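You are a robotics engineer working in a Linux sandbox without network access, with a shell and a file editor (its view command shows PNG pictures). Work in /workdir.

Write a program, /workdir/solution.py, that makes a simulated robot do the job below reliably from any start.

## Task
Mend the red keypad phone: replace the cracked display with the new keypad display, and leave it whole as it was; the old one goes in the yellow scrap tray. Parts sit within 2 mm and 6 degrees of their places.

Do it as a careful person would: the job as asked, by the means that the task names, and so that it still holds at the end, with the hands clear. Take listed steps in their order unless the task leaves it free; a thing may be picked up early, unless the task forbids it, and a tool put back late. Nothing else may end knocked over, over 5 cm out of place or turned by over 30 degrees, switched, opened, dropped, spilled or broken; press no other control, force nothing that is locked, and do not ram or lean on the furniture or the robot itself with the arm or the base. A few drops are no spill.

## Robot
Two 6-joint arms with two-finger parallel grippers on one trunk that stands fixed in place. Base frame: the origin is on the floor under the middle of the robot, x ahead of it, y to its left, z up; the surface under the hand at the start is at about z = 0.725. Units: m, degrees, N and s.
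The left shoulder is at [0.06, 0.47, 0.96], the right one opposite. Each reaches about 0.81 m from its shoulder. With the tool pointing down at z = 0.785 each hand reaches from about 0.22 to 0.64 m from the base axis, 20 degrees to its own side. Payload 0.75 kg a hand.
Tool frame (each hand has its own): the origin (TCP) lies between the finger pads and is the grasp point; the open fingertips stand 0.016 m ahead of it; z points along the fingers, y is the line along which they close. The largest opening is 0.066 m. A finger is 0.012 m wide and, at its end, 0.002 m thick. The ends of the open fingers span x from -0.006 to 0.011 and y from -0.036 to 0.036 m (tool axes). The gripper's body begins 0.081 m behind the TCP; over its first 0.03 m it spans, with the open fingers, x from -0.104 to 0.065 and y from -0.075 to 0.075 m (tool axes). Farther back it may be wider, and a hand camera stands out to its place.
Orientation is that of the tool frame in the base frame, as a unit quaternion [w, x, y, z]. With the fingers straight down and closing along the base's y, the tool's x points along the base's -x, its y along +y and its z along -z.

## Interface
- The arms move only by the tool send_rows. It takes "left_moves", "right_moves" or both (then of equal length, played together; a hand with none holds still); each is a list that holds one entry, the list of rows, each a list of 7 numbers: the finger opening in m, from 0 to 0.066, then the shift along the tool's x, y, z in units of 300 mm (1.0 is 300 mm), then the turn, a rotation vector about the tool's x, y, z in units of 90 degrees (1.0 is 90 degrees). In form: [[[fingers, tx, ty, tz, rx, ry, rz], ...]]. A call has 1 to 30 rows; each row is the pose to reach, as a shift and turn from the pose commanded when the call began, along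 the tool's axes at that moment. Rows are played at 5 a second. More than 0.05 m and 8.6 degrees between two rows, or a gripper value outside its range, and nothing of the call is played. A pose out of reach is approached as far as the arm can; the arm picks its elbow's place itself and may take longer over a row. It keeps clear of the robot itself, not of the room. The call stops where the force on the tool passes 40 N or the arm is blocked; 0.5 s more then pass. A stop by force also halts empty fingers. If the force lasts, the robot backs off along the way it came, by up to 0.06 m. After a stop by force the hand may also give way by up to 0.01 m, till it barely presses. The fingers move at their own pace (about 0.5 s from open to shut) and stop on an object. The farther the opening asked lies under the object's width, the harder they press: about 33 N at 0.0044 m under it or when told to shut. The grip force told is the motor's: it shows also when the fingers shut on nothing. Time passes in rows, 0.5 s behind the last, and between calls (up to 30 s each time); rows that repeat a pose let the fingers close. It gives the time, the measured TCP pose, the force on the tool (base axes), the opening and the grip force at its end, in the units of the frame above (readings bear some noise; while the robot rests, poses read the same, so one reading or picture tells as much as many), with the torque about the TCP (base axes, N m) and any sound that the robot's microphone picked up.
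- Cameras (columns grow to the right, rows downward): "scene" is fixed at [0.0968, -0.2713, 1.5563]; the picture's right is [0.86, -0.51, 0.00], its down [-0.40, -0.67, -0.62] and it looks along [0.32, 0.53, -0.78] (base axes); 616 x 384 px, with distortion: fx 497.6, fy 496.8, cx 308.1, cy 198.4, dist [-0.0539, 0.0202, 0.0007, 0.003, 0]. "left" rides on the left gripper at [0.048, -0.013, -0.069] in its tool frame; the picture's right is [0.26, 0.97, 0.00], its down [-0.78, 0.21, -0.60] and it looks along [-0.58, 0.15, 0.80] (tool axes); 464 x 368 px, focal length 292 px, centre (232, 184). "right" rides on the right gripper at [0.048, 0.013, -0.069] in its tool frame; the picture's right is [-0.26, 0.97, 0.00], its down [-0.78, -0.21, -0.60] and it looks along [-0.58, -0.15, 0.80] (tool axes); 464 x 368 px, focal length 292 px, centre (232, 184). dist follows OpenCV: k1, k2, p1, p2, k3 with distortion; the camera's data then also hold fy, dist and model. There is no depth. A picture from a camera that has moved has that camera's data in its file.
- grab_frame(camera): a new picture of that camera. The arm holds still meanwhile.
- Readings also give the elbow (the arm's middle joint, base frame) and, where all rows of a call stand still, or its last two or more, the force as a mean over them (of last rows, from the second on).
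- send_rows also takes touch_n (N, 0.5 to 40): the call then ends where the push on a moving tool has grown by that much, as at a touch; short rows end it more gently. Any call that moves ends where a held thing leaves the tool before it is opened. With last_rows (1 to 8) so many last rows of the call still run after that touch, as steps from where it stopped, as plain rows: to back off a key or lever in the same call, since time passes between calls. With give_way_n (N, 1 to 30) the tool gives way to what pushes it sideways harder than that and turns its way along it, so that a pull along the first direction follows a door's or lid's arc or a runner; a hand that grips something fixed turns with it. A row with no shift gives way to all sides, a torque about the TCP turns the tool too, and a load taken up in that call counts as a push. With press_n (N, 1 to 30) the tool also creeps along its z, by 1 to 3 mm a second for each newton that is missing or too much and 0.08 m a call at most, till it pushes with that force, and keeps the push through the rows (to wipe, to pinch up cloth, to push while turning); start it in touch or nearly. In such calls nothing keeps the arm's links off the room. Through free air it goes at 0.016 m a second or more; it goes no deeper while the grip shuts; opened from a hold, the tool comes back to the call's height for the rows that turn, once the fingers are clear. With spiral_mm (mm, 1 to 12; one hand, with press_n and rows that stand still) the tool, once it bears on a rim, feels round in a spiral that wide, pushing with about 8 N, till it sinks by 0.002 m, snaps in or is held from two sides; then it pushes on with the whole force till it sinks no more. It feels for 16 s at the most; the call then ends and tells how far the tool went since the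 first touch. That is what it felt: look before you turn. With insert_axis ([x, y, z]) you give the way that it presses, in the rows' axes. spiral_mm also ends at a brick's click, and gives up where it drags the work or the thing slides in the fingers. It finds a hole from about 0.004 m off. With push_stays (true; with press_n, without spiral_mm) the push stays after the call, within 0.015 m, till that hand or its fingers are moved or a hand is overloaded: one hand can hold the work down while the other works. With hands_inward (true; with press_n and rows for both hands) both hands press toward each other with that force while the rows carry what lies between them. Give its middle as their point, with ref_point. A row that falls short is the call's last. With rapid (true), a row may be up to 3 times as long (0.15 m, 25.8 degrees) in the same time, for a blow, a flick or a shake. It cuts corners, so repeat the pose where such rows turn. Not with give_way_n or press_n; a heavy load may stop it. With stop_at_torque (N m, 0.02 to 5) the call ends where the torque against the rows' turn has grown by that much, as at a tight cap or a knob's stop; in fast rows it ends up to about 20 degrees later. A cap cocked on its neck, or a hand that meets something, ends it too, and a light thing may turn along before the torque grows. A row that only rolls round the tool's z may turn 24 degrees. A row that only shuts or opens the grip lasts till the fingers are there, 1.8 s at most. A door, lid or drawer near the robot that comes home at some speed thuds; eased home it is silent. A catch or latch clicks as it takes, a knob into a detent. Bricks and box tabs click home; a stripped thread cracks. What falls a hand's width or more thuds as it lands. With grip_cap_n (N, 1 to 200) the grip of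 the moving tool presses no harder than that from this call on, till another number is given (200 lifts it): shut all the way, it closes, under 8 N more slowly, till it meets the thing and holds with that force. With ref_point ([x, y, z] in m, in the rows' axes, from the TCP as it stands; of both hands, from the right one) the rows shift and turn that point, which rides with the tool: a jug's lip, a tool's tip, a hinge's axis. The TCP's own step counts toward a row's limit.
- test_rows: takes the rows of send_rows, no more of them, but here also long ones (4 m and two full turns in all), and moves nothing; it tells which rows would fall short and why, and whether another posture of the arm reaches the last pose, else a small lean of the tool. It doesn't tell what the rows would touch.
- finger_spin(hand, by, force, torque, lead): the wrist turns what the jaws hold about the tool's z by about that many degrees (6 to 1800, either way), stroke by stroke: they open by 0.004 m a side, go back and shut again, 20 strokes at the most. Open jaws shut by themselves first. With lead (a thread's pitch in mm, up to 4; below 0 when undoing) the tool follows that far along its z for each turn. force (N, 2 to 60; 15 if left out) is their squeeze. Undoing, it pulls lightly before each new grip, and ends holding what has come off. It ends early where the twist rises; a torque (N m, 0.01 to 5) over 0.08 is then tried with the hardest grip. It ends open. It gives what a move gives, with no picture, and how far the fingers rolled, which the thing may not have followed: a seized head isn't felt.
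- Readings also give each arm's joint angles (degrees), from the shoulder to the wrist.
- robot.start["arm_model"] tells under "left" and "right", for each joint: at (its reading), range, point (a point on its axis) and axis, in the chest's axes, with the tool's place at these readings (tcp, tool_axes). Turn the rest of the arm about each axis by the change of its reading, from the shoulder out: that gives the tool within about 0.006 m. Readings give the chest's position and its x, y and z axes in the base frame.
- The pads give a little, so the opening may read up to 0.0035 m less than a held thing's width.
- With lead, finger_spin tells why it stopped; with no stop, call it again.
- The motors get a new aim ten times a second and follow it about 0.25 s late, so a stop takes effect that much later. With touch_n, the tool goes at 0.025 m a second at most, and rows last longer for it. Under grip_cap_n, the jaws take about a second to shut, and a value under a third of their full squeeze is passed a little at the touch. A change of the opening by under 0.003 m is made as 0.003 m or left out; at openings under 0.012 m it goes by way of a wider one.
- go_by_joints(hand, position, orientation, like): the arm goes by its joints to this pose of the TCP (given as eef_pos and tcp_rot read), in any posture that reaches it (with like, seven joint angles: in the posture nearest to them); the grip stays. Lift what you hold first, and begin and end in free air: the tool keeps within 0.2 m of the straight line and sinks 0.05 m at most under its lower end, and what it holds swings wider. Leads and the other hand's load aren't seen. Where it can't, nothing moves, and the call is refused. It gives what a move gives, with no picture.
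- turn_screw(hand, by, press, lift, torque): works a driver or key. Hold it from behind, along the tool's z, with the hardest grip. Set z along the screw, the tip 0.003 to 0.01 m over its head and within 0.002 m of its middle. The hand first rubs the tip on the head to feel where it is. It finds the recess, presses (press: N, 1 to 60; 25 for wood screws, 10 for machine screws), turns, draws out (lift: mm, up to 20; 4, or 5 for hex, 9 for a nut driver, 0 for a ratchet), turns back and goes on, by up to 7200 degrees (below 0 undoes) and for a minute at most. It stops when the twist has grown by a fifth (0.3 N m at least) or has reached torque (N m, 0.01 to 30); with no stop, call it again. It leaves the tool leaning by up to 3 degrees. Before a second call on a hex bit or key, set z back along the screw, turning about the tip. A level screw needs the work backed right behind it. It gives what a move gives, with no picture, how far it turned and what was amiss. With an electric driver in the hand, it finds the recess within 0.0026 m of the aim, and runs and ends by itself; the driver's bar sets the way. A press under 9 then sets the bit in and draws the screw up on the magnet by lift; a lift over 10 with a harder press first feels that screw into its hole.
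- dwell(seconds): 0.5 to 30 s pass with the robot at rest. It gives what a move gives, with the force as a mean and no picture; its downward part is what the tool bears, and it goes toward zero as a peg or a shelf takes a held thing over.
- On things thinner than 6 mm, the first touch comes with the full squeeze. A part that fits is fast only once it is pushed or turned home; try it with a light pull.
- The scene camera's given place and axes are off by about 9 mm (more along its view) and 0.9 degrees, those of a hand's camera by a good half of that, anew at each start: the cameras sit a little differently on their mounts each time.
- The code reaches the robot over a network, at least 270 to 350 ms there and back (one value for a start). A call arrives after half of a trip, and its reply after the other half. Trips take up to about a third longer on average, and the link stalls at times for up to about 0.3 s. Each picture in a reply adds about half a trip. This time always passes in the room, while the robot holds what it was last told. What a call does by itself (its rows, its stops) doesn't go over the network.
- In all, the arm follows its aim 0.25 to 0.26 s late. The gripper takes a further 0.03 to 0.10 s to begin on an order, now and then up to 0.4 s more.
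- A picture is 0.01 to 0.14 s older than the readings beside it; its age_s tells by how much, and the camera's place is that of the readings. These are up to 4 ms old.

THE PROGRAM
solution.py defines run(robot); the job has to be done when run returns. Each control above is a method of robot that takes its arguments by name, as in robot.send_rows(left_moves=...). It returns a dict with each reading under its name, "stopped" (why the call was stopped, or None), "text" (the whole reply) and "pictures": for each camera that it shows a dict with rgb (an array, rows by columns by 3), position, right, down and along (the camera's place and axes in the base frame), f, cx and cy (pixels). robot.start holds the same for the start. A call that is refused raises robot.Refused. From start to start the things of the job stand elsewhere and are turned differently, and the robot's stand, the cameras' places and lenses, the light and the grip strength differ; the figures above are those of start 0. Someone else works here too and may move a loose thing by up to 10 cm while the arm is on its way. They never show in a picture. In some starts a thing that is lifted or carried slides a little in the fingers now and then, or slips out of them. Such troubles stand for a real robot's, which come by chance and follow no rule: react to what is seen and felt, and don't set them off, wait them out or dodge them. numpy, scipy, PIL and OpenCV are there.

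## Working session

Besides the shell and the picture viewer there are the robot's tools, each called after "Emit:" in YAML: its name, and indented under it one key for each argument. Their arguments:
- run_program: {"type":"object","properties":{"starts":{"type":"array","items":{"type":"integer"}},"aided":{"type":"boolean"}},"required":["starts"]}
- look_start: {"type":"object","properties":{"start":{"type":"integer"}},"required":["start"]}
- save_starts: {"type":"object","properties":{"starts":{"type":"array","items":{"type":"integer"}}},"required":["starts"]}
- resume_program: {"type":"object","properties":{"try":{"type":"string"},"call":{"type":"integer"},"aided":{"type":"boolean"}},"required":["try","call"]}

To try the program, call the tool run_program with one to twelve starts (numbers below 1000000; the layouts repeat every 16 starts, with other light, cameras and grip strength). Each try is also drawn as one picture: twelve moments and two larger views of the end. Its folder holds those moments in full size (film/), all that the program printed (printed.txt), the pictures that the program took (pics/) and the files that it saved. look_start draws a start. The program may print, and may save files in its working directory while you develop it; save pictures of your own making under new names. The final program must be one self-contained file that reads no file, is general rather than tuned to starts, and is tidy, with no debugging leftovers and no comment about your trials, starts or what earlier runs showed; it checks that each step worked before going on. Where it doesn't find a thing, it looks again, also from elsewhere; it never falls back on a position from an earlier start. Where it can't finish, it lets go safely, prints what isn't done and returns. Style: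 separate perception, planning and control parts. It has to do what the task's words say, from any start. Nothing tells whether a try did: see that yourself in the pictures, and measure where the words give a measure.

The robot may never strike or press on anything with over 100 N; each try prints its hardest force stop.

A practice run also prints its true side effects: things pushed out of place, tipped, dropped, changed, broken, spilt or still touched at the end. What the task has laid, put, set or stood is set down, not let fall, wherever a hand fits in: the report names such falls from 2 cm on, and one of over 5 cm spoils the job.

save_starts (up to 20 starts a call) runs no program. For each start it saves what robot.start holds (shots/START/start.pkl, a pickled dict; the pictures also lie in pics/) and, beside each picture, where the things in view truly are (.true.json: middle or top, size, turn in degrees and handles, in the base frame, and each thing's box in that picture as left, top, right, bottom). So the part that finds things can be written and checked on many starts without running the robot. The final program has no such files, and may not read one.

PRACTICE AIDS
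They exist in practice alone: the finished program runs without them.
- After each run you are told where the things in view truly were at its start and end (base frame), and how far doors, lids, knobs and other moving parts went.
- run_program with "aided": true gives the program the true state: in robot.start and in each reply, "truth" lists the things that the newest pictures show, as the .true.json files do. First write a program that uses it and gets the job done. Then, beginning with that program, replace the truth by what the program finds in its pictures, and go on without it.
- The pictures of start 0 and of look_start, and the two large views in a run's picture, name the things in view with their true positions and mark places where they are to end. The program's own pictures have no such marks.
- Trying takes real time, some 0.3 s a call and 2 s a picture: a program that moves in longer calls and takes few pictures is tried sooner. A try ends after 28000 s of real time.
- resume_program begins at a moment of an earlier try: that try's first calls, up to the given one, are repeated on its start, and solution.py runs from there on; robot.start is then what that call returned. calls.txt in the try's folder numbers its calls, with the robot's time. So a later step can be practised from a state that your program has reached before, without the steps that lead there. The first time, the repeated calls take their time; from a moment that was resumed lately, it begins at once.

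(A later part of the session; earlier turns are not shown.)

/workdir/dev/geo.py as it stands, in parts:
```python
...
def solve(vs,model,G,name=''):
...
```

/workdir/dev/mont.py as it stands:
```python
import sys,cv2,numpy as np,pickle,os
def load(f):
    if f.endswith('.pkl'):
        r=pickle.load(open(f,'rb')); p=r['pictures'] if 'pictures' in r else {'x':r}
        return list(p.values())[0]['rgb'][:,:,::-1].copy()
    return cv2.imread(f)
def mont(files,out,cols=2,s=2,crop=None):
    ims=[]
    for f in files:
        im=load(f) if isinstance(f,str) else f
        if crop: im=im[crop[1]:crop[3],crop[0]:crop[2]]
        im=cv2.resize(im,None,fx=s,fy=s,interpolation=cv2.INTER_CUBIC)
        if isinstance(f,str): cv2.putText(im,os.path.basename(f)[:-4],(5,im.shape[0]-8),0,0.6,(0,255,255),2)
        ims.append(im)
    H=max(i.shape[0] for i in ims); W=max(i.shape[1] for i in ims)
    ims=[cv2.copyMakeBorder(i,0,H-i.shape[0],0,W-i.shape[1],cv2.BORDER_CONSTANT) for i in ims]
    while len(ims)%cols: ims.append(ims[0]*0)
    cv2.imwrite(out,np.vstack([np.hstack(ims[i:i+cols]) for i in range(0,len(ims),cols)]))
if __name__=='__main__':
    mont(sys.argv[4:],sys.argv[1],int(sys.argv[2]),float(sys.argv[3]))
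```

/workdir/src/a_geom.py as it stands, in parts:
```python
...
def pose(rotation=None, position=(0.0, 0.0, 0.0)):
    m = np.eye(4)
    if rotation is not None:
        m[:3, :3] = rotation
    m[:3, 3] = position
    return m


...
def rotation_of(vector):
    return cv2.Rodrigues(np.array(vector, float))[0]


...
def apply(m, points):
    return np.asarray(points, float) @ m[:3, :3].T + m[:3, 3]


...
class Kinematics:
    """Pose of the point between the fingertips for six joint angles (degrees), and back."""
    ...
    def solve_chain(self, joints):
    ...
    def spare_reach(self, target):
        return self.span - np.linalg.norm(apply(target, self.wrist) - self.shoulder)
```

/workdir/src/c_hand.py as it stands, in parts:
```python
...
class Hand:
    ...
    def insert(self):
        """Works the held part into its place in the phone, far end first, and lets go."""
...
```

```bash
cd /workdir; cat > tmp/sag1.py <<'EOF'
import sys; sys.path.insert(0,'/workdir')
exec(open('/workdir/dev/off.py').read())
import pickle
for st in (3,9,10,13):
    data,start=pickle.load(open(f'/workdir/runs/033_start{st}/sag.pkl','rb'))
    for hand in ('left','right'):
        kin=Kinematics(start,hand)
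        D=[d for d in data if d[0]==hand]
        rows=[]
        for _,last,goal,meas,sag,slack,pace in D:
            sense=np.sign(goal-last)
            cmd=goal-sag+sense*slack
            # gravity features: torque about each joint of unit weights at elbow, wrist, hand
            m=np.eye(4); axes=[];pts=[]
            for axis,point,angle in zip(kin.axes,kin.points,np.radians(meas-kin.rest)):
                axes.append(m[:3,:3]@axis); pts.append(apply(m,point)); r=rotation_of(axis*angle); m=m@pose(r,point-r@point)
            tip=m@kin.tip
            hc=apply(tip,[0,0,-130.]); 
            def tq(p,upto): return np.array([axes[i]@np.cross(p-pts[i],[0,0,-1])/1000*(i<upto) for i in range(6)])
            rows.append((meas-cmd,sense,tq(pts[2],2),tq(pts[4],4),tq(hc,6),pace,np.abs(goal-last)))
        e,s,g1,g2,g3,pace,dist=[np.array(x) for x in zip(*rows)]
        print(st,hand)
        for j in range(6):
            k=(pace<10)&(dist[:,j]>0.7)
            g=(0.7*g1+0.8*g2+1.0*g3)[k,j]
            A=np.c_[np.ones(k.sum()),g,-s[k,j],-s[k,j]*np.abs(g)]
            if j==0 or j==5: A=A[:,[0,2]]
            c=np.linalg.lstsq(A,e[k,j],rcond=None)[0]
            A0=np.c_[np.ones(k.sum()),-s[k,j]]; c0=np.linalg.lstsq(A0,e[k,j],rcond=None)[0]
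            print('  j',j,'g %.2f..%.2f'%(g.min(),g.max()),'c',c,'rms %.3f'%(e[k,j]-A@c).std(),'| const',c0,'rms %.3f'%(e[k,j]-A0@c0).std())
EOF
python3 tmp/sag1.py
```

```text
3 left
  j 0 g 0.00..0.00 c [-0.03  0.32] rms 0.104 | const [-0.03  0.32] rms 0.104
  j 1 g 0.73..1.24 c [0.   1.14 0.4  0.41] rms 0.182 | const [1.23 0.85] rms 0.264
  j 2 g 0.42..0.56 c [-0.07  1.2   0.46  0.01] rms 0.261 | const [0.53 0.47] rms 0.264
  j 3 g 0.00..0.04 c [ 0.04  1.9   0.2  -2.86] rms 0.147 | const [0.06 0.16] rms 0.150
  j 4 g -0.00..0.03 c [-0.13 11.55  0.2  -5.25] rms 0.225 | const [-0.01  0.15] rms 0.240
  j 5 g -0.00..0.00 c [-0.06  0.31] rms 0.201 | const [-0.06  0.31] rms 0.201
3 right
  j 0 g 0.00..0.00 c [-0.02  0.31] rms 0.079 | const [-0.02  0.31] rms 0.079
  j 1 g 0.60..1.26 c [-0.08  1.21  0.14  0.6 ] rms 0.190 | const [1.21 0.79] rms 0.341
  j 2 g 0.39..0.56 c [0.37 0.38 0.09 0.66] rms 0.262 | const [0.56 0.42] rms 0.264
  j 3 g 0.00..0.04 c [ 0.01  0.9   0.2  -0.37] rms 0.138 | const [0.03 0.2 ] rms 0.139
  j 4 g -0.01..0.02 c [-0.02  4.86  0.19 -5.53] rms 0.255 | const [0.01 0.15] rms 0.259
  j 5 g -0.00..0.00 c [0.03 0.35] rms 0.153 | const [0.03 0.35] rms 0.153
9 left
  j 0 g 0.00..0.00 c [-0.02  0.32] rms 0.109 | const [-0.02  0.32] rms 0.109
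  j 1 g 0.73..1.24 c [0.29 0.88 0.37 0.39] rms 0.192 | const [1.24 0.8 ] rms 0.243
  j 2 g 0.42..0.56 c [-0.7   2.51 -0.08  1.11] rms 0.336 | const [0.58 0.5 ] rms 0.350
  j 3 g 0.00..0.04 c [-0.01  8.91  0.18  0.91] rms 0.137 | const [0.11 0.2 ] rms 0.161
  j 4 g -0.00..0.03 c [-0.1   5.63  0.01 10.95] rms 0.292 | const [-0.03  0.14] rms 0.302
  j 5 g -0.00..0.00 c [-0.06  0.34] rms 0.206 | const [-0.06  0.34] rms 0.206
9 right
  j 0 g 0.00..0.00 c [0.  0.3] rms 0.122 | const [0.  0.3] rms 0.122
  j 1 g 0.60..1.26 c [0.13 0.97 0.29 0.45] rms 0.197 | const [1.18 0.77] rms 0.301
  j 2 g 0.39..0.56 c [-0.59  2.62  0.49 -0.  ] rms 0.344 | const [0.72 0.51] rms 0.368
  j 3 g 0.00..0.04 c [0.03 0.8  0.14 1.39] rms 0.159 | const [0.04 0.17] rms 0.160
  j 4 g -0.01..0.02 c [ -0.03  -7.45   0.28 -10.69] rms 0.267 | const [-0.1   0.18] rms 0.279
  j 5 g -0.00..0.00 c [0.05 0.26] rms 0.194 | const [0.05 0.26] rms 0.194
10 left
  j 0 g 0.00..0.00 c [-0.03  0.25] rms 0.135 | const [-0.03  0.25] rms 0.135
  j 1 g 0.74..1.24 c [-0.08  1.27  0.13  0.63] rms 0.152 | const [1.28 0.81] rms 0.268
  j 2 g 0.42..0.56 c [-0.48  2.04  1.46 -2.09] rms 0.269 | const [0.54 0.42] rms 0.292
  j 3 g 0.00..0.04 c [ 0.03  2.49  0.22 -2.37] rms 0.130 | const [0.06 0.19] rms 0.134
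  j 4 g -0.00..0.03 c [  0.18 -11.23   0.18  -0.83] rms 0.270 | const [0.06 0.16] rms 0.280
  j 5 g -0.00..0.00 c [-0.06  0.29] rms 0.179 | const [-0.06  0.29] rms 0.179
10 right
  j 0 g 0.00..0.00 c [-0.05  0.34] rms 0.098 | const [-0.05  0.34] rms 0.098
  j 1 g 0.60..1.26 c [0.27 0.83 0.26 0.47] rms 0.193 | const [1.16 0.76] rms 0.278
  j 2 g 0.39..0.56 c [-0.59  2.38  0.25  0.21] rms 0.286 | const [0.6  0.38] rms 0.309
  j 3 g 0.00..0.04 c [-0.02  6.76  0.14  2.13] rms 0.125 | const [0.09 0.18] rms 0.144
  j 4 g -0.01..0.02 c [ 0.   -1.82  0.18 -4.64] rms 0.227 | const [-0.02  0.14] rms 0.229
  j 5 g -0.00..0.00 c [-0.03  0.3 ] rms 0.182 | const [-0.03  0.3 ] rms 0.182
13 left
  j 0 g 0.00..0.00 c [-0.01  0.35] rms 0.097 | const [-0.01  0.35] rms 0.097
  j 1 g 0.73..1.24 c [0.22 0.89 0.31 0.48] rms 0.193 | const [1.18 0.83] rms 0.250
  j 2 g 0.42..0.56 c [-1.94  5.01  0.83 -0.81] rms 0.334 | const [0.6  0.44] rms 0.383
  j 3 g 0.00..0.04 c [-0.05  5.53  0.14  1.22] rms 0.126 | const [0.03 0.16] rms 0.137
  j 4 g -0.00..0.03 c [ 0.1  -5.89  0.17  1.85] rms 0.226 | const [0.03 0.18] rms 0.229
  j 5 g -0.00..0.00 c [-0.05  0.29] rms 0.173 | const [-0.05  0.29] rms 0.173
13 right
  j 0 g 0.00..0.00 c [-0.01  0.29] rms 0.090 | const [-0.01  0.29] rms 0.090
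  j 1 g 0.60..1.26 c [-0.14  1.36  0.15  0.58] rms 0.211 | const [1.3  0.78] rms 0.384
  j 2 g 0.39..0.56 c [ 0.84 -0.69  0.48  0.04] rms 0.367 | const [0.49 0.5 ] rms 0.369
  j 3 g 0.00..0.04 c [-0.02  5.36  0.18  1.02] rms 0.151 | const [0.08 0.2 ] rms 0.161
  j 4 g -0.01..0.02 c [-0.01  6.31  0.24 -6.36] rms 0.260 | const [0.03 0.19] rms 0.265
  j 5 g -0.00..0.00 c [-0.01  0.31] rms 0.187 | const [-0.01  0.31] rms 0.187
```

```bash
cd /workdir; cat > tmp/sag2.py <<'EOF'
import sys; sys.path.insert(0,'/workdir')
exec(open('/workdir/dev/off.py').read())
import pickle
def load(st,hand):
    data,start=pickle.load(open(f'/workdir/runs/033_start{st}/sag.pkl','rb'))
    kin=Kinematics(start,hand); rows=[]
    for _,last,goal,meas,sag,slack,pace in [d for d in data if d[0]==hand]:
        sense=np.sign(goal-last); cmd=goal-sag+sense*slack
        m=np.eye(4); axes=[];pts=[]
        for axis,point,angle in zip(kin.axes,kin.points,np.radians(meas-kin.rest)):
            axes.append(m[:3,:3]@axis); pts.append(apply(m,point)); r=rotation_of(axis*angle); m=m@pose(r,point-r@point)
        tip=m@kin.tip; hc=apply(tip,[0,0,-130.])
        def tq(p,upto): return np.array([axes[i]@np.cross(p-pts[i],[0,0,-1])/1000*(i<upto) for i in range(6)])
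        g=0.7*tq(pts[2],2)+0.8*tq(pts[4],4)+tq(hc,6)
        rows.append((meas-cmd,sense,g,pace,np.abs(goal-last),kin.solve_chain(meas)[1],meas,kin.spare_reach(tip)))
    return [np.array(x) for x in zip(*rows)]
if __name__=='__main__':
    e,s,g,pace,dist,J,q,sp=load(9,'left')
    r=e-(1.15*g-s*(np.array([.31,.27,.2,.18,.16,.3])+0.5*np.abs(g)))
    for i in range(45): print(pace[i],s[i].astype(int),r[i],(J[i]@r[i]),int(sp[i]),'%.1f'%dist[i,2])
EOF
python3 tmp/sag2.py
```

```text
20 [ 1 -1 -1  1  1 -1] [ 0.06 -0.32  0.45  0.1  -0.57  0.21] [-0.82 -0.68  0.7  -0.49 -0.13  0.08] 126 0.4
8 [ 1  1 -1 -1  1  1] [-0.16 -0.19  0.39  0.01 -0.35 -0.18] [ 0.56  1.29 -0.21 -0.1  -0.03 -0.08] 121 2.2
8 [-1 -1  1  1 -1 -1] [ 0.01 -0.03 -0.14  0.08  0.22 -0.15] [-0.14 -0.2   0.8   0.04  0.07 -0.07] 126 1.4
20 [-1  1 -1  1  1 -1] [ 0.16 -0.38  0.5  -0.02 -0.08  0.26] [-1.96  0.07  1.11  0.    0.01  0.08] 46 30.9
8 [-1 -1  1 -1 -1 -1] [-0.    0.1  -0.08 -0.04 -0.21  0.25] [ 0.72 -0.64 -0.51 -0.17 -0.14  0.2 ] 48 0.7
8 [ 1  1 -1  1  1  1] [-0.08 -0.07 -0.47  0.17  0.18 -0.44] [ 1.27 -1.22  3.14 -0.32 -0.1  -0.29] 43 2.3
20 [ 1 -1  1 -1 -1  1] [ 0.35 -0.19  0.41 -0.07 -0.17  0.01] [-3.16 -0.64 -0.27  0.08 -0.02 -0.39] 68 10.5
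8 [-1 -1 -1  1  1  1] [ 0.02  0.31 -0.87  0.26  0.71  0.03] [-0.32 -1.53  1.38 -0.    0.27  0.15] 61 2.2
8 [ 1  1  1 -1 -1 -1] [-0.03  0.3  -0.36  0.26  0.11  0.23] [-0.14 -0.95 -1.18 -0.11  0.23  0.36] 67 2.6
20 [-1  1 -1 -1 -1 -1] [-0.26  0.28 -0.14  0.   -0.34 -0.07] [ 2.41  1.34 -1.83 -0.11 -0.12  0.11] 57 4.6
8 [-1  1 -1  1  1  1] [-0.03 -0.09  0.01  0.08  0.13  0.04] [-0.15  0.35  0.79 -0.04  0.07  0.13] 54 1.6
8 [ 1 -1  1 -1 -1 -1] [-0.17  0.07  0.07  0.25 -0.12 -0.37] [ 0.34  0.95 -1.32 -0.04  0.19 -0.13] 58 1.7
20 [ 1 -1  1  1 -1  1] [ 0.19  0.16 -0.28  0.22  0.17 -0.31] [-1.15 -1.91  0.01 -0.05  0.17 -0.37] 182 40.3
8 [-1  1  1  1 -1  1] [ 0.24  0.14  0.04  0.02 -0.37  0.13] [-0.98 -1.7  -1.16 -0.16 -0.1  -0.1 ] 189 1.5
8 [ 1 -1 -1 -1  1 -1] [-0.06  0.17 -0.5  -0.01  0.06 -0.  ] [ 1.97 -1.95  1.01 -0.22 -0.16  0.06] 179 2.3
20 [-1  1 -1 -1  1 -1] [-0.12  0.17 -0.49  0.17  0.12 -0.23] [ 1.39 -0.89  0.9  -0.25  0.01 -0.07] 39 48.5
8 [ 1  1  1 -1  1 -1] [ 0.03 -0.23  0.4  -0.11 -0.19  0.21] [-0.34  0.66  0.27  0.03 -0.12  0.14] 44 1.7
8 [-1 -1 -1  1 -1  1] [-0.03 -0.38  0.65 -0.07 -0.62  0.13] [ 0.43  0.34  0.42 -0.25 -0.26  0.11] 40 2.7
20 [-1 -1  1 -1 -1 -1] [-0.08  0.33 -0.43  0.06 -0.11 -0.14] [ 2.22 -1.01 -0.54 -0.15 -0.14 -0.04] 147 39.5
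8 [-1 -1  1  1  1 -1] [ 0.06  0.24 -0.55  0.05  0.4  -0.27] [ 0.97 -1.33  0.6   0.07  0.08 -0.27] 152 1.6
8 [ 1  1 -1 -1 -1  1] [ 0.02  0.13 -0.37  0.18  0.33 -0.14] [ 0.3  -1.    0.57 -0.04  0.15 -0.03] 145 1.8
20 [ 1  1 -1  1  1 -1] [ 0.06 -0.03 -0.37 -0.2   0.2   0.15] [ 0.97 -0.51  2.15  0.04 -0.27  0.06] 42 37.9
8 [ 1 -1 -1  1 -1  1] [ 0.05 -0.06 -0.07  0.15  0.02 -0.22] [-0.37 -1.07  0.99 -0.17 -0.01 -0.24] 40 1.4
8 [-1  1  1 -1  1 -1] [ 0.08 -0.   -0.2  -0.01  0.28  0.12] [-0.44 -0.55  1.06  0.06  0.05  0.04] 43 1.8
20 [ 1 -1  1 -1 -1  1] [-0.13  0.08 -0.41  0.06 -0.06 -0.06] [ 2.55 -1.55  1.21 -0.3  -0.25  0.1 ] 237 61.3
8 [-1 -1 -1 -1  1 -1] [-0.12  0.02 -0.05  0.42 -0.06 -0.44] [ 0.04 -0.62  0.   -0.27  0.16 -0.07] 231 1.4
8 [ 1  1  1  1 -1  1] [-0.01 -0.09  0.25 -0.14 -0.28  0.12] [-0.11  0.67 -0.4  -0.02 -0.15  0.02] 241 1.9
20 [-1  1 -1  1  1 -1] [-0.   -0.33  0.27  0.01  0.07  0.03] [-0.77  0.42  1.78 -0.    0.02  0.03] 39 64.9
8 [-1 -1  1 -1  1 -1] [ 0.07  0.29 -0.36 -0.06  0.54  0.18] [-1.01  0.06 -0.98  0.28  0.38  0.12] 41 1.0
8 [ 1  1 -1  1 -1  1] [ 0.08  0.04 -0.05 -0.13 -0.13 -0.26] [ 0.45 -0.6  -0.05  0.04 -0.19 -0.36] 38 2.0
20 [ 1 -1  1 -1 -1  1] [-0.27 -0.21  0.23  0.22 -0.29 -0.58] [ 0.91  0.98  0.55 -0.26 -0.02 -0.22] 178 48.6
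8 [-1 -1 -1  1 -1  1] [ 0.01 -0.12 -0.03  0.15 -0.03  0.11] [-0.07 -0.7   1.06 -0.24 -0.02  0.17] 171 2.0
8 [ 1  1  1 -1  1 -1] [-0.21 -0.13 -0.09  0.12  0.12 -0.39] [ 1.18  0.6   1.35 -0.08  0.01 -0.09] 178 1.8
20 [ 1  1 -1 -1  1  1] [ 0.06 -0.03 -0.31  0.09  0.16  0.05] [-0.4  -1.16  1.9  -0.21 -0.01  0.03] 23 58.0
8 [-1  1  1 -1 -1 -1] [-0.09 -0.22  0.39  0.12 -0.2   0.13] [ 0.11  0.78  0.06 -0.11  0.09  0.2 ] 27 1.5
8 [ 1 -1 -1  1  1  1] [ 0.04 -0.61  1.08  0.14 -0.86 -0.22] [-1.09 -0.31  0.51 -0.36 -0.02 -0.4 ] 25 2.7
20 [-1 -1  1  1 -1 -1] [-0.24 -0.22  0.18 -0.01 -0.44 -0.09] [ 1.95  1.31  1.44 -0.25 -0.39  0.08] 90 29.8
8 [-1 -1 -1  1  1 -1] [ 0.12 -0.1   0.14 -0.09  0.    0.28] [-0.88 -0.44  0.21  0.03 -0.    0.13] 86 2.0
8 [ 1  1  1 -1 -1  1] [-0.23  0.2  -0.11  0.25 -0.07 -0.3 ] [ 0.94  1.09 -1.41 -0.11  0.15  0.03] 91 1.6
20 [ 1  1 -1 -1  1  1] [-0.01 -0.27  0.35  0.36 -0.1  -0.24] [-1.34 -0.01  0.38 -0.13  0.26 -0.15] 46 19.3
8 [-1  1 -1 -1  1 -1] [-0.01 -0.11  0.09  0.4   0.4  -0.03] [-1.75  0.78 -0.18  0.03  0.48  0.25] 42 2.2
8 [ 1 -1  1  1 -1  1] [-0.04  0.    0.09 -0.02  0.21  0.07] [-0.31  1.35 -0.71  0.22  0.15  0.17] 47 1.6
20 [-1 -1  1  1 -1 -1] [-0.15 -0.04 -0.26 -0.06  0.32 -0.2 ] [ 1.38  0.65  1.46  0.07 -0.03 -0.08] 155 38.4
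8 [-1 -1 -1  1  1 -1] [-0.11 -0.04  0.17  0.   -0.5   0.  ] [ 1.2   0.06 -0.39 -0.25 -0.28  0.1 ] 151 1.5
8 [ 1  1  1 -1 -1  1] [-0.07  0.36 -0.4   0.03  0.01 -0.25] [ 1.58 -0.84 -1.03 -0.02 -0.   -0.16] 156 1.6
```

```bash
cd /workdir; cat > tmp/sag3.py <<'EOF'
exec(open('/workdir/tmp/sag2.py').read().split("if __name__")[0])
from scipy.optimize import minimize
sets={(st,h):load(st,h) for st in (3,9,10,13) for h in ('left','right')}
names=['sg1','sg2','sg3','sg4','k0','k1','k2','k3','k4','k5','kg1']
def design(s,g):
    A=np.zeros((6,len(names)))
    for j in (1,2,3,4): A[j,j-1]=g[j]
    for j in range(6): A[j,4+j]=-s[j]
    A[1,10]=-s[1]*(abs(g[1])-1)
    return A
def fit(keys,sp,sr,sj,sel=lambda pace:True):
    H=0;b=0;items=[]
    for k in keys:
        e,s,g,pace,dist,J,q,spare=sets[k]
        for i in range(len(e)):
            if not sel(pace[i]) or dist[i].min()<0.3: continue
            Ji=np.linalg.inv(J[i]); C=Ji@np.diag([sp**2]*3+[sr**2]*3)@Ji.T+np.diag(sj)**2
            W=np.linalg.inv(C); A=design(s[i],g[i]); H=H+A.T@W@A; b=b+A.T@W@e[i]; items.append((A,e[i],W,J[i],np.linalg.slogdet(C)[1]))
    th=np.linalg.solve(H,b)
    nll=np.mean([(e-A@th)@W@(e-A@th)+ld for A,e,W,J,ld in items])
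    cart=np.array([J@(e-A@th) for A,e,W,J,ld in items])
    return th,np.sqrt(np.diag(np.linalg.inv(H))),nll,cart
keys=list(sets)
r=minimize(lambda x:fit(keys,abs(x[0]),abs(x[1]),np.abs(x[2:]),lambda p:p<10)[2],[.6,.12,.05,.05,.05,.1,.1,.1],method='Powell',options=dict(maxfev=250,xtol=1e-2))
x=np.abs(r.x); print('noise',x)
print(names)
for nm,sel in (('slow',lambda p:p<10),('travel',lambda p:p>10)):
    th,sd,nll,c=fit(keys,x[0],x[1],x[2:],sel); print(nm,th,'\n  sd',sd,'\n  cart',c.mean(0),c.std(0))
for k in keys:
    th,sd,nll,c=fit([k],x[0],x[1],x[2:],lambda p:p<10); print(k,th,c.std(0))
print(sd)
EOF
python3 tmp/sag3.py
```

```text
noise [0.72 0.1  0.07 0.08 0.04 0.07 0.14 0.07]
['sg1', 'sg2', 'sg3', 'sg4', 'k0', 'k1', 'k2', 'k3', 'k4', 'k5', 'kg1']
slow [1.16 1.11 3.95 1.16 0.3  0.73 0.41 0.17 0.14 0.31 0.56] 
  sd [0.01 0.03 0.34 1.03 0.01 0.01 0.01 0.01 0.01 0.01 0.04] 
  cart [ 0.1  -0.04  0.01 -0.    0.   -0.02] [0.9  0.99 1.14 0.15 0.15 0.14]
travel [1.13 1.04 4.91 2.33 0.24 0.84 0.55 0.2  0.12 0.34 0.56] 
  sd [0.02 0.04 0.55 1.63 0.01 0.02 0.02 0.01 0.02 0.01 0.07] 
  cart [-0.01  0.05  0.03 -0.02  0.   -0.03] [1.28 1.18 1.12 0.13 0.15 0.16]
(3, 'left') [1.17 1.01 2.9  2.32 0.32 0.78 0.42 0.17 0.13 0.32 0.58] [0.81 0.81 1.16 0.13 0.16 0.13]
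(3, 'right') [1.14 1.11 2.9  1.49 0.29 0.74 0.36 0.18 0.14 0.35 0.65] [0.64 0.64 0.99 0.14 0.14 0.11]
(9, 'left') [1.17 1.03 6.96 2.47 0.3  0.74 0.41 0.18 0.12 0.36 0.59] [0.83 0.94 0.88 0.14 0.15 0.16]
(9, 'right') [ 1.14  1.28  4.13 -4.79  0.31  0.72  0.42  0.15  0.16  0.25  0.55] [1.04 1.11 1.02 0.17 0.14 0.11]
(10, 'left') [1.19 1.12 3.42 0.37 0.23 0.73 0.44 0.17 0.16 0.3  0.62] [0.93 0.99 1.02 0.14 0.16 0.11]
(10, 'right') [1.1  1.18 4.15 2.24 0.34 0.7  0.34 0.17 0.13 0.3  0.5 ] [0.81 0.93 1.06 0.13 0.11 0.11]
(13, 'left') [1.15 1.07 3.08 2.99 0.35 0.74 0.43 0.17 0.14 0.3  0.5 ] [0.9  1.08 1.16 0.13 0.13 0.14]
(13, 'right') [1.21 1.07 4.17 2.59 0.27 0.71 0.47 0.18 0.16 0.3  0.51] [0.78 0.84 1.11 0.13 0.15 0.14]
[0.03 0.08 0.91 3.28 0.01 0.02 0.02 0.02 0.03 0.02 0.09]
```

```bash
cd /workdir; grep -n -E "^(STEP|PICK|PARK|TROUBLE)|TEXT|before" runs/032_start2/log.txt | cut -c1-170 | sed -n 1,62p
```

```text
1:STEP 0 survey scrap tray call 0 t 0.0
7:STEP 1 survey new display call 7 t 10.8
9:STEP 2 take_off cover call 9 t 13.0
10:PARK cover left 9 [  0. 143.] cost 5.8 left spare [73, 185, 73, 69] clear [48, 51, 48, 51]
18:        before [ 0.22 -0.82  3.75  0.05 -9.36  0.13]
19:      TEXT ['heard: pop']
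29:STEP 3 take_off keypad with the key board call 32 t 48.1
30:PARK keypad with the key board left 9 [ 0. 73.] cost 3.0 left spare [89, 134, 89, 84] clear [20, 49, 20, 24]
45:        before [-0.57  0.05  3.35 -0.06 -9.25  0.15]
54:STEP 4 take_off bezel call 62 t 91.5
55:PARK bezel left 9 [  0. 203.] cost 8.2 left spare [60, 229, 60, 54] clear [73, 49, 73, 78]
68:        before [ 1.1  -0.73  2.24 -0.19 -9.14 -0.15]
69:      TEXT ['heard: pop']
78:STEP 5 scrap cracked display call 90 t 133.1
82:PICK cracked display right 12 cost 0.7 right spare [39, 145] clear [62, 77]
99:        before [ -0.4   -0.81   3.38  -0.11 -12.04  -0.12]
110:STEP 6 fit new display call 130 t 192.2
111:PICK new display right 15 cost 1.9 right spare [134, 43, 37] clear [38, 60, 64]
121:        before [ -0.25  -1.22   4.12   0.1  -14.6   -0.02]
122:      TEXT ['stopped in row 5 (right hand): the held thing left the tool; the commanded pose is now the measured one']
123:TROUBLE a move ended early (stopped in row 5 (right hand): the held thing left the tool; the commanded pose is now the measured one)
133:STEP 7 fit new display call 145 t 216.5
135:PICK new display right 15 cost 1.9 right spare [138, 43, 37] clear [35, 60, 64]
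145:        before [  0.03  -1.06   3.84   0.23 -14.61  -0.07]
148:      TEXT ['stopped in row 7 (right hand): the held thing left the tool; the commanded pose is now the measured one']
149:TROUBLE a move ended early (stopped in row 7 (right hand): the held thing left the tool; the commanded pose is now the measured one)
159:STEP 8 fit new display call 167 t 249.4
162:PICK new display right 15 cost 1.8 right spare [59, 43, 38] clear [54, 60, 64]
176:        before [ -0.07  -0.27   3.82   0.3  -14.83   0.06]
192:      TEXT ['stopped in row 4 (right hand): the held thing left the tool; the commanded pose is now the measured one']
193:TROUBLE a move ended early (stopped in row 4 (right hand): the held thing left the tool; the commanded pose is now the measured one)
203:STEP 9 fit new display call 203 t 301.1
206:PICK new display right 15 cost 1.8 right spare [42, 43, 37] clear [61, 61, 65]
214:        before [  0.67   0.04   3.69   0.58 -14.62  -0.16]
234:PICK new display right 15 cost 1.9 right spare [43, 43, 37] clear [61, 61, 65]
242:        before [ -0.25  -0.     3.45   0.11 -14.46   0.15]
271:PICK new display right 15 cost 1.9 right spare [43, 43, 37] clear [61, 61, 65]
280:        before [ -0.85  -1.06   4.07   0.08 -14.17  -0.06]
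300:TROUBLE the new display does not go home
310:STEP 10 fit new display call 301 t 441.0
313:PICK new display right 15 cost 1.9 right spare [43, 43, 37] clear [61, 61, 65]
322:        before [  0.76   0.59   3.47   0.16 -14.88   0.01]
340:PICK new display right 15 cost 2.1 right spare [42, 42, 36] clear [61, 62, 65]
348:        before [ -0.1   -1.15   4.19  -0.21 -14.31  -0.14]
367:PICK new display right 15 cost 2.1 right spare [42, 42, 36] clear [61, 62, 66]
377:        before [  0.12   0.12   3.63   0.11 -14.61   0.11]
396:TROUBLE the new display does not go home
406:STEP 11 fit new display call 389 t 564.9
409:PICK new display right 15 cost 2.0 right spare [43, 43, 37] clear [61, 61, 65]
421:        before [  0.67   0.26   3.74   0.22 -14.63  -0.04]
437:      TEXT ['stopped in row 4 (right hand): the held thing left the tool; the commanded pose is now the measured one']
438:TROUBLE a move ended early (stopped in row 4 (right hand): the held thing left the tool; the commanded pose is now the measured one)
448:STEP 12 fit new display call 422 t 611.8
451:PICK new display right 15 cost 2.0 right spare [43, 42, 37] clear [61, 62, 65]
457:        before [  0.81  -0.88   3.77  -0.19 -14.58  -0.01]
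485:PICK new display right 15 cost 2.2 right spare [42, 42, 36] clear [62, 62, 66]
504:        before [ -0.02  -1.06   3.52  -0.   -14.53   0.05]
522:PICK new display right 15 cost 2.2 right spare [41, 42, 36] clear [62, 62, 66]
533:        before [ -0.64  -0.71   3.45  -0.05 -14.34   0.01]
552:TROUBLE the new display does not go home
562:STEP 13 fit new display call 527 t 758.7
565:PICK new display right 15 cost 2.1 right spare [43, 42, 36] clear [61, 62, 66]
```

```bash
cd /workdir; sed -n '110,125p;133,151p;176,195p;214,232p' runs/032_start2/log.txt | grep -v settle | cut -c1-150; python3 dev/mont.py tmp/m.png 3 0.5 runs/032_start2/v04[1-6].jpg
```

```text
STEP 6 fit new display call 130 t 192.2
PICK new display right 15 cost 1.9 right spare [134, 43, 37] clear [38, 60, 64]
    v037 new dis at [  0.37 -95.97   9.26  -0.18  -0.22  -0.2 ] 1.00 187
    v038 new dis at [  0.31 -95.68   8.99  -0.27  -0.45  -0.15] 0.99 186
    v039 new dis at [  0.19 -95.52   8.98  -0.33  -0.37   0.06] 1.00 187
    v040 new dis at [  0.05 -95.98   8.8   -0.5   -0.3   -0.08] 1.00 187
        before [ -0.25  -1.22   4.12   0.1  -14.6   -0.02]
      TEXT ['stopped in row 5 (right hand): the held thing left the tool; the commanded pose is now the measured one']
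TROUBLE a move ended early (stopped in row 5 (right hand): the held thing left the tool; the commanded pose is now the measured one)
      truth new keypad display [0.367, -0.076, 0.738] -90.0 0
      truth white key board [0.372, 0.092, 0.732] -90.0 0
STEP 7 fit new display call 145 t 216.5
   spot v041 new display [(array([ -1., -96.,  10.,  -0.,   0.,   0.]), '0.98 0.98')]
PICK new display right 15 cost 1.9 right spare [138, 43, 37] clear [35, 60, 64]
    v042 new dis at [ -0.13 -96.29   9.06  -0.07  -0.23  -0.03] 1.00 187
    v043 new dis at [ -0.25 -96.29   8.88  -0.23  -0.36  -0.02] 1.00 187
    v044 new dis at [ -0.18 -96.55   9.05  -0.32  -0.39   0.04] 1.00 187
    v045 new dis at [ -0.13 -96.66   9.01  -0.41  -0.4   -0.  ] 1.00 187
        before [  0.03  -1.06   3.84   0.23 -14.61  -0.07]
    v046 new dis at [  0.29 -96.81  21.74  -0.18  -0.6   -0.32] 1.00 145
        grasp [ -0.28  -0.02   3.83   0.03 -14.33  -0.1 ] op 34.8 F [-0.9 -0.6 -1.1]
      TEXT ['stopped in row 7 (right hand): the held thing left the tool; the commanded pose is now the measured one']
TROUBLE a move ended early (stopped in row 7 (right hand): the held thing left the tool; the commanded pose is now the measured one)
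      truth new keypad display [0.387, 0.007, 0.76] -88.0 0
      truth white key board [0.372, 0.092, 0.732] -90.0 0
        before [ -0.07  -0.27   3.82   0.3  -14.83   0.06]
    v053 new dis off [ -4.95 -13.94  15.43  -1.25  -0.33   2.26] 0.97 141 / 1.00 179 dpred [ 0.12  0.01 -0.1 ]
        grasp [  0.01  -0.     3.77   0.66 -14.43  -0.08] op 34.8 F [-1.  -2.6 -1.6]
    v054 new dis off [-1.04 -0.37 22.16  0.07  2.81 -0.1 ] 0.93 135 / 1.00 194 dpred [ 0.24 -0.1   0.15]
        grasp [ -0.01   0.01   3.73   0.47 -14.2    0.04] op 34.8 F [-0.1 -1.4 -0.9]
    v055 new dis off [-1.68  0.21 10.88  0.07  3.    0.01] 0.92 133 / 1.00 179 dpred [ 0.04  0.64 -0.17]
        grasp [ -0.03   0.01   3.65   0.44 -14.15   0.03] op 34.8 F [-1.5 -0.5 -0.6]
    v056 new dis off [-2.45 -1.03  4.62 -0.15  3.39  0.  ] 0.93 135 / 0.99 191 dpred [-0.21 -0.71  0.16]
        grasp [  0.     0.01   3.77   0.38 -14.4    0.06] op 34.8 F [-1.  -0.4 -1. ]
    v057 new dis off [ 0.44  0.01  0.43  0.24 -0.12  0.09] 0.96 137 / 0.99 196 dpred [-0.31  0.27 -0.1 ]
        grasp [  0.06  -0.02   3.59   0.1  -11.09   0.05] op 34.8 F [-5.9 -6.1  5.7]
      tilted [0.3  0.45 0.4  0.55]
    v058 new dis off [ 0.28 -0.12  0.36  0.06 -0.14 -0.04] 0.97 138 / 0.99 194 dpred [-0.1  -0.13  0.02]
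        grasp [  0.09  -0.01   3.32   0.07 -10.86   0.11] op 34.8 F [-2.3 -3.2  7.5]
      flat [0.29 0.32 0.4  0.43]
      TEXT ['stopped in row 4 (right hand): the held thing left the tool; the commanded pose is now the measured one']
TROUBLE a move ended early (stopped in row 4 (right hand): the held thing left the tool; the commanded pose is now the measured one)
      truth new keypad display [0.392, 0.02, 0.758] -90.0 0
      truth white key board [0.372, 0.092, 0.732] -90.0 0
        before [  0.67   0.04   3.69   0.58 -14.62  -0.16]
    v064 new dis off [ 0.68  0.67 12.95 -0.22 -0.62  0.12] 0.93 134 / 1.00 201 dpred [-0.33 -0.15  0.16]
        grasp [  0.29  -0.     3.02   0.59 -14.43  -0.06] op 34.8 F [ 1.7  3.  -0.3]
    v065 new dis off [-0.48  0.08 23.9  -0.28  2.54 -0.26] 0.94 136 / 1.00 196 dpred [ 0.02 -0.03  0.05]
        grasp [  0.25   0.02   2.91   0.89 -14.19  -0.14] op 34.8 F [-2.8 -5.5 -0.6]
    v066 new dis off [-2.29  1.46  8.45  0.31  3.06  0.28] 0.93 134 / 1.00 171 dpred [-0.05  0.06 -0.03]
        grasp [  0.27   0.01   2.92   0.82 -14.27  -0.15] op 34.8 F [ 3.4  4.7 -1. ]
    v067 new dis off [-1.02  0.45  4.64  0.44  3.22 -0.05] 0.87 125 / 1.00 190 dpred [ 0.15 -0.12  0.16]
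        grasp [  0.28   0.02   3.03   0.55 -14.61  -0.08] op 34.8 F [ 0.5  0.5 -0.8]
    v068 new dis off [ 0.22 -0.22  1.19 -0.29  1.43  0.1 ] 0.96 138 / 1.00 201 dpred [ 0.06 -0.1  -0.08]
        grasp [  0.29  -0.01   2.94   0.6  -13.18  -0.15] op 34.8 F [-5.3 -4.4  4.1]
      tilted [1.86 1.68 0.71 0.53]
    v069 new dis off [ 0.45 -0.12  0.4  -0.28 -0.21 -0.16] 0.95 139 / 0.99 200 dpred [-0.17  0.11  0.11]
        grasp [  0.35  -0.     2.78   0.62 -13.17  -0.09] op 35.1 F [-4.6 -4.8  7.2]
      flat [0.41 0.23 0.58 0.4 ]
    v070 new dis off [ 0.45 -0.1   0.67 -0.14 -0.35 -0.13] 0.97 181 / 1.00 260 dpred [0.14 0.38 0.03]
```

View /workdir/tmp/m.png

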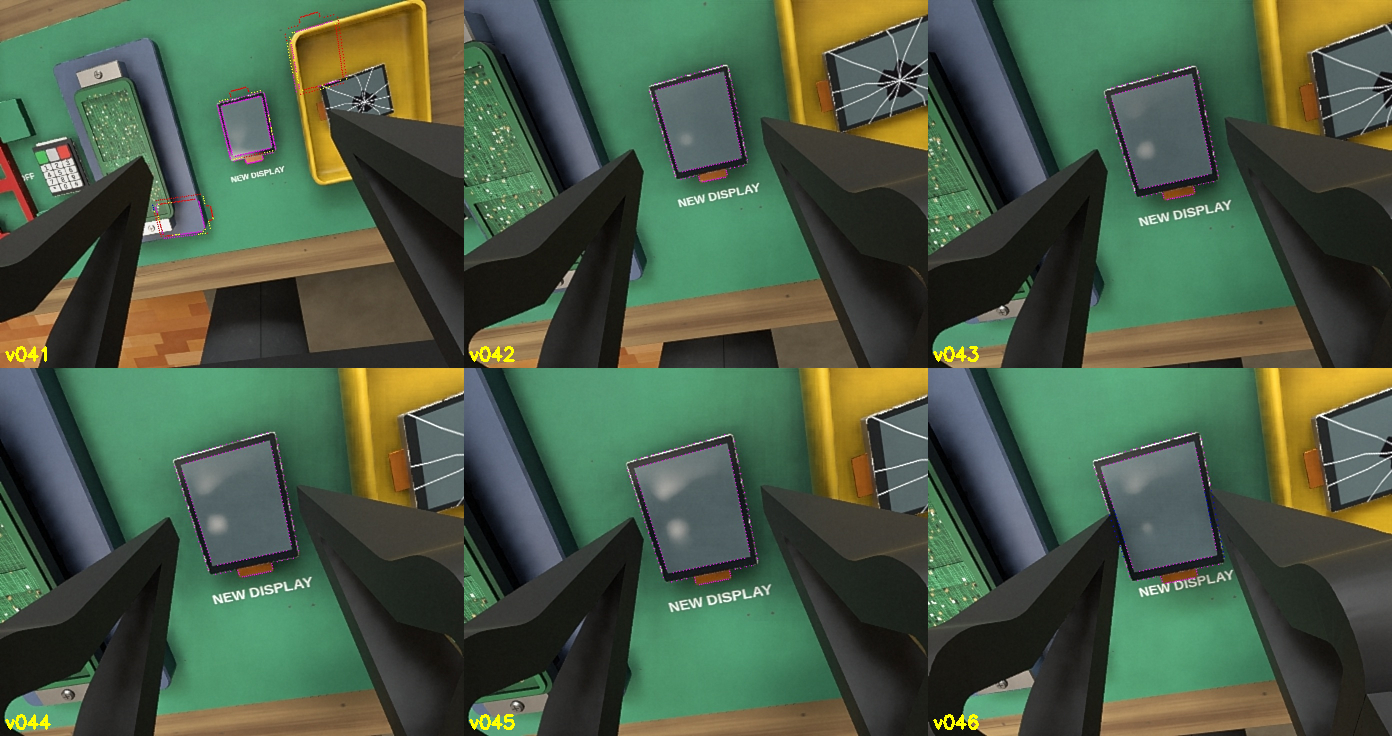

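```bash
cd /workdir; grep -h -E "^(STEP|PICK)|tilted|flat|released|press|TEXT" runs/029_start3/log.txt runs/030_start3/log.txt | cut -c1-150 | tail -42; echo; grep -h -E "tilted|flat|released|press" runs/032_start0/log.txt | head -12
```

```text
STEP 3 scrap cracked display call 70 t 103.5
PICK cracked display left 3
STEP 4 fit new display call 96 t 144.5
STEP 4 fit new display call 96 t 144.5
PICK new display left 9
STEP 5 fit bezel call 160 t 244.5
PICK bezel left 9
      press 5 [-3.1  1.1  7.6] [-0.67 -1.1   0.48 -0.6   0.18  0.49]
      press 10 [-2.7  1.9 14.2] [-0.65 -1.13  0.1  -0.5   0.17  0.85]
      TEXT ['heard: snap']
      press 15 [-1.8 -0.5 16.7] [-1.01 -1.18 -1.01 -0.62  0.29  0.83]
      press 20 [-2.1 -0.3 20.7] [-1.05 -1.16 -1.2  -0.51  0.41  0.84]
      press 25 [-1.  -3.1 30.9] [-0.95 -1.35 -1.5  -0.52  0.41  0.96]
STEP 6 fit keypad with the key board call 200 t 304.0
PICK keypad with the key board left 3
STEP 7 fit cover call 227 t 343.3
PICK cover left 9
      press 5 [-4.4  5.4 12.4] [ 0.85  0.14  0.48  0.08 -0.08  0.21]
      press 10 [-1.4  3.2 14.7] [0.71 0.07 0.39 0.19 0.04 0.22]
      TEXT ['heard: snap']
      press 15 [-0.3  2.9 19.3] [ 0.27  0.47 -0.61  0.18  0.16  0.33]
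      press 20 [ 0.4  3.6 25.5] [ 0.33  0.34 -0.79  0.31  0.04  0.34]
      press 25 [-0.5  2.5 31.1] [ 0.32  0.2  -1.    0.19  0.04  0.33]

      tilted [2.01 1.66 2.49 2.14]
      tilted [3.2  3.47 0.92 1.19]
      tilted [0.93 0.62 1.03 0.72]
      tilted [2.9  3.09 0.82 1.  ]
      flat [0.57 0.27 0.85 0.54]
      released [0.86 0.47 1.15 0.76]
      tilted [0.46 0.42 0.85 0.8 ]
      flat [0.42 0.35 1.1  1.03]
      released [0.73 0.59 1.28 1.14]
      tilted [0.4  0.3  0.67 0.57]
      flat [0.39 0.36 0.84 0.81]
      released [0.7  0.49 1.25 1.04]
```

```bash
cd /workdir; sed -n '/^STEP 5/,$p' runs/030_start3/log.txt | grep -E "^STEP| off |press 5 " | cut -c1-110
```

```text
STEP 5 fit bezel call 160 t 244.5
    v060 bezel off [-0.91  1.44 17.67  0.02  3.74 -0.16] 0.91 197 / 0.99 141 dpred [ 0.83 -0.05  0.23]
    v061 bezel off [ 2.31 -0.77 10.76 -0.02  3.31 -0.06] 0.92 200 / 0.99 160 dpred [ 0.13  0.11 -0.04]
    v062 bezel off [ 1.11  0.81  6.26  0.31  3.2  -0.23] 0.85 185 / 0.97 144 dpred [0.24 0.07 0.02]
    v063 bezel off [ 0.38 -0.48  1.61 -0.26  2.54  0.07] 0.88 191 / 0.98 158 dpred [-0.04  0.26  0.19]
    v064 bezel off [ 0.23 -0.53  1.19  0.24 -0.37 -0.38] 0.82 178 / 0.98 160 dpred [-0.19  0.15 -0.04]
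    v065 bezel off [ 0.63  0.17  1.61  0.6  -0.35  0.83] 0.92 227 / 0.99 200 dpred [ 0.09 -0.33 -0.1 ]
    v066 bezel off [ 0.44 -0.    1.3  -0.02  0.05  1.66] 0.86 166 / 0.98 154 dpred [-0.78 -0.23 -0.25]
      press 5 [-3.1  1.1  7.6] [-0.67 -1.1   0.48 -0.6   0.18  0.49]
    v067 bezel off [-0.04 -0.07 -0.09 -0.04 -0.15  1.86] 0.97 206 / 0.97 167 dpred [0.19 0.15 0.01]
STEP 6 fit keypad with the key board call 200 t 304.0
    v073 keypad  off [-3.78 -0.28 19.23 -0.34  3.14 -0.17] 0.95 138 / 1.00 69 dpred [ 0.   -0.24  0.12]
    v074 keypad  off [-2.43  1.23 10.85  0.15  3.6   0.33] 0.95 138 / 1.00 63 dpred [-0.03  0.09  0.11]
    v075 keypad  off [-1.61 -0.18  5.71  0.13  2.82  0.1 ] 0.81 117 / 1.00 68 dpred [ 0.24 -0.01 -0.02]
    v076 keypad  off [ 0.44  0.19  0.74 -0.22  2.19 -0.31] 0.78 112 / 1.00 80 dpred [0.06 0.14 0.1 ]
    v077 keypad  off [ 0.45 -0.01  0.04  0.03 -0.45 -0.72] 0.87 124 / 0.97 88 dpred [-0.1  -0.13 -0.09]
    v078 keypad  off [ 0.26  0.03 -0.04 -0.38 -0.37 -0.6 ] 0.95 174 / 1.00 121 dpred [-0.43  0.01 -0.05]
STEP 7 fit cover call 227 t 343.3
    v084 cover off [ 0.65 -0.5  19.71  0.13  2.04  0.04] 0.90 193 / 1.00 22 dpred [ 0.12 -0.15 -0.15]
    v085 cover off [ 1.52  0.88 11.1   0.14  2.06 -0.09] 0.91 196 / 1.00 53 dpred [-0.28  0.14 -0.13]
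    v086 cover off [ 1.84 -0.16  6.72  0.03  2.05 -0.03] 0.91 195 / 1.00 65 dpred [ 0.4  -0.1   0.23]
    v087 cover off [-0.21 -0.05  1.46  0.16  1.39 -0.04] 0.92 198 / 1.00 66 dpred [-0.07  0.26  0.18]
    v088 cover off [-0.12 -0.28  1.15  0.23 -0.02 -0.25] 0.93 201 / 1.00 66 dpred [-0.22 -0.29 -0.07]
    v089 cover off [ 1.    0.16 20.37 -0.29  2.17 -0.09] 0.91 195 / 1.00 21 dpred [ 0.13 -0.36 -0.21]
    v090 cover off [ 2.05 -0.47 11.24  0.06  1.86 -0.05] 0.91 195 / 1.00 42 dpred [ 0.17  0.26 -0.24]
    v091 cover off [ 0.82  0.52  6.33  0.42  2.2  -0.05] 0.90 194 / 1.00 66 dpred [ 0.01 -0.09 -0.18]
    v092 cover off [-0.06 -0.14  1.54 -0.3   1.43 -0.01] 0.91 196 / 1.00 65 dpred [-0.01  0.44 -0.12]
    v093 cover off [-0.14 -0.4   1.18  0.02  0.08 -0.36] 0.93 200 / 1.00 66 dpred [ 0.13 -0.29  0.17]
    v094 cover off [ 2.64 -0.62 20.8  -0.13  1.87  0.06] 0.88 190 / 1.00 21 dpred [ 0.09 -0.03 -0.1 ]
    v095 cover off [ 1.63  0.85 11.91 -0.02  1.79 -0.14] 0.91 196 / 1.00 45 dpred [-0.15  0.01 -0.06]
    v096 cover off [ 0.57  0.32  5.7  -0.06  2.17  0.08] 0.91 196 / 1.00 64 dpred [-0.08  0.09  0.07]
    v097 cover off [-0.05 -0.34  1.44 -0.05  0.89  0.07] 0.91 196 / 1.00 65 dpred [-0.06  0.07 -0.14]
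    v098 cover off [-0.2  -0.1   1.25  0.2   0.14 -0.2 ] 0.93 199 / 1.00 66 dpred [ 0.16 -0.11  0.05]
    v099 cover off [ 1.56  0.95 19.93 -0.08  2.01 -0.02] 0.91 196 / 1.00 21 dpred [-0.17 -0.49  0.04]
    v100 cover off [ 1.34  0.55 10.79  0.22  2.22 -0.11] 0.91 195 / 1.00 42 dpred [ 1.23 -0.49  0.1 ]
    v101 cover off [ 1.45 -0.57  5.46  0.19  2.29 -0.22] 0.90 194 / 1.00 65 dpred [-0.04 -0.19  0.08]
    v102 cover off [ 0.03  0.    1.94 -0.24  1.98 -0.03] 0.92 197 / 1.00 66 dpred [ 0.21  0.38 -0.09]
    v103 cover off [ 0.07 -0.27  1.31 -0.2  -0.17 -0.52] 0.95 204 / 1.00 65 dpred [ 0.39 -0.03  0.12]
    v104 cover off [ 0.37 -0.17  1.36  0.06  0.03 -0.38] 0.97 231 / 1.00 87 dpred [-0.87 -0.58 -0.15]
    v105 cover off [ 0.34 -0.05  1.3   0.08  0.19 -0.42] 0.93 200 / 1.00 63 dpred [1.13 0.79 0.14]
      press 5 [-4.4  5.4 12.4] [ 0.85  0.14  0.48  0.08 -0.08  0.21]
    v106 cover off [ 0.17  0.01  0.09 -0.06  0.06  0.11] 0.94 206 / 1.00 69 dpred [-1.2   0.65 -0.29]
```

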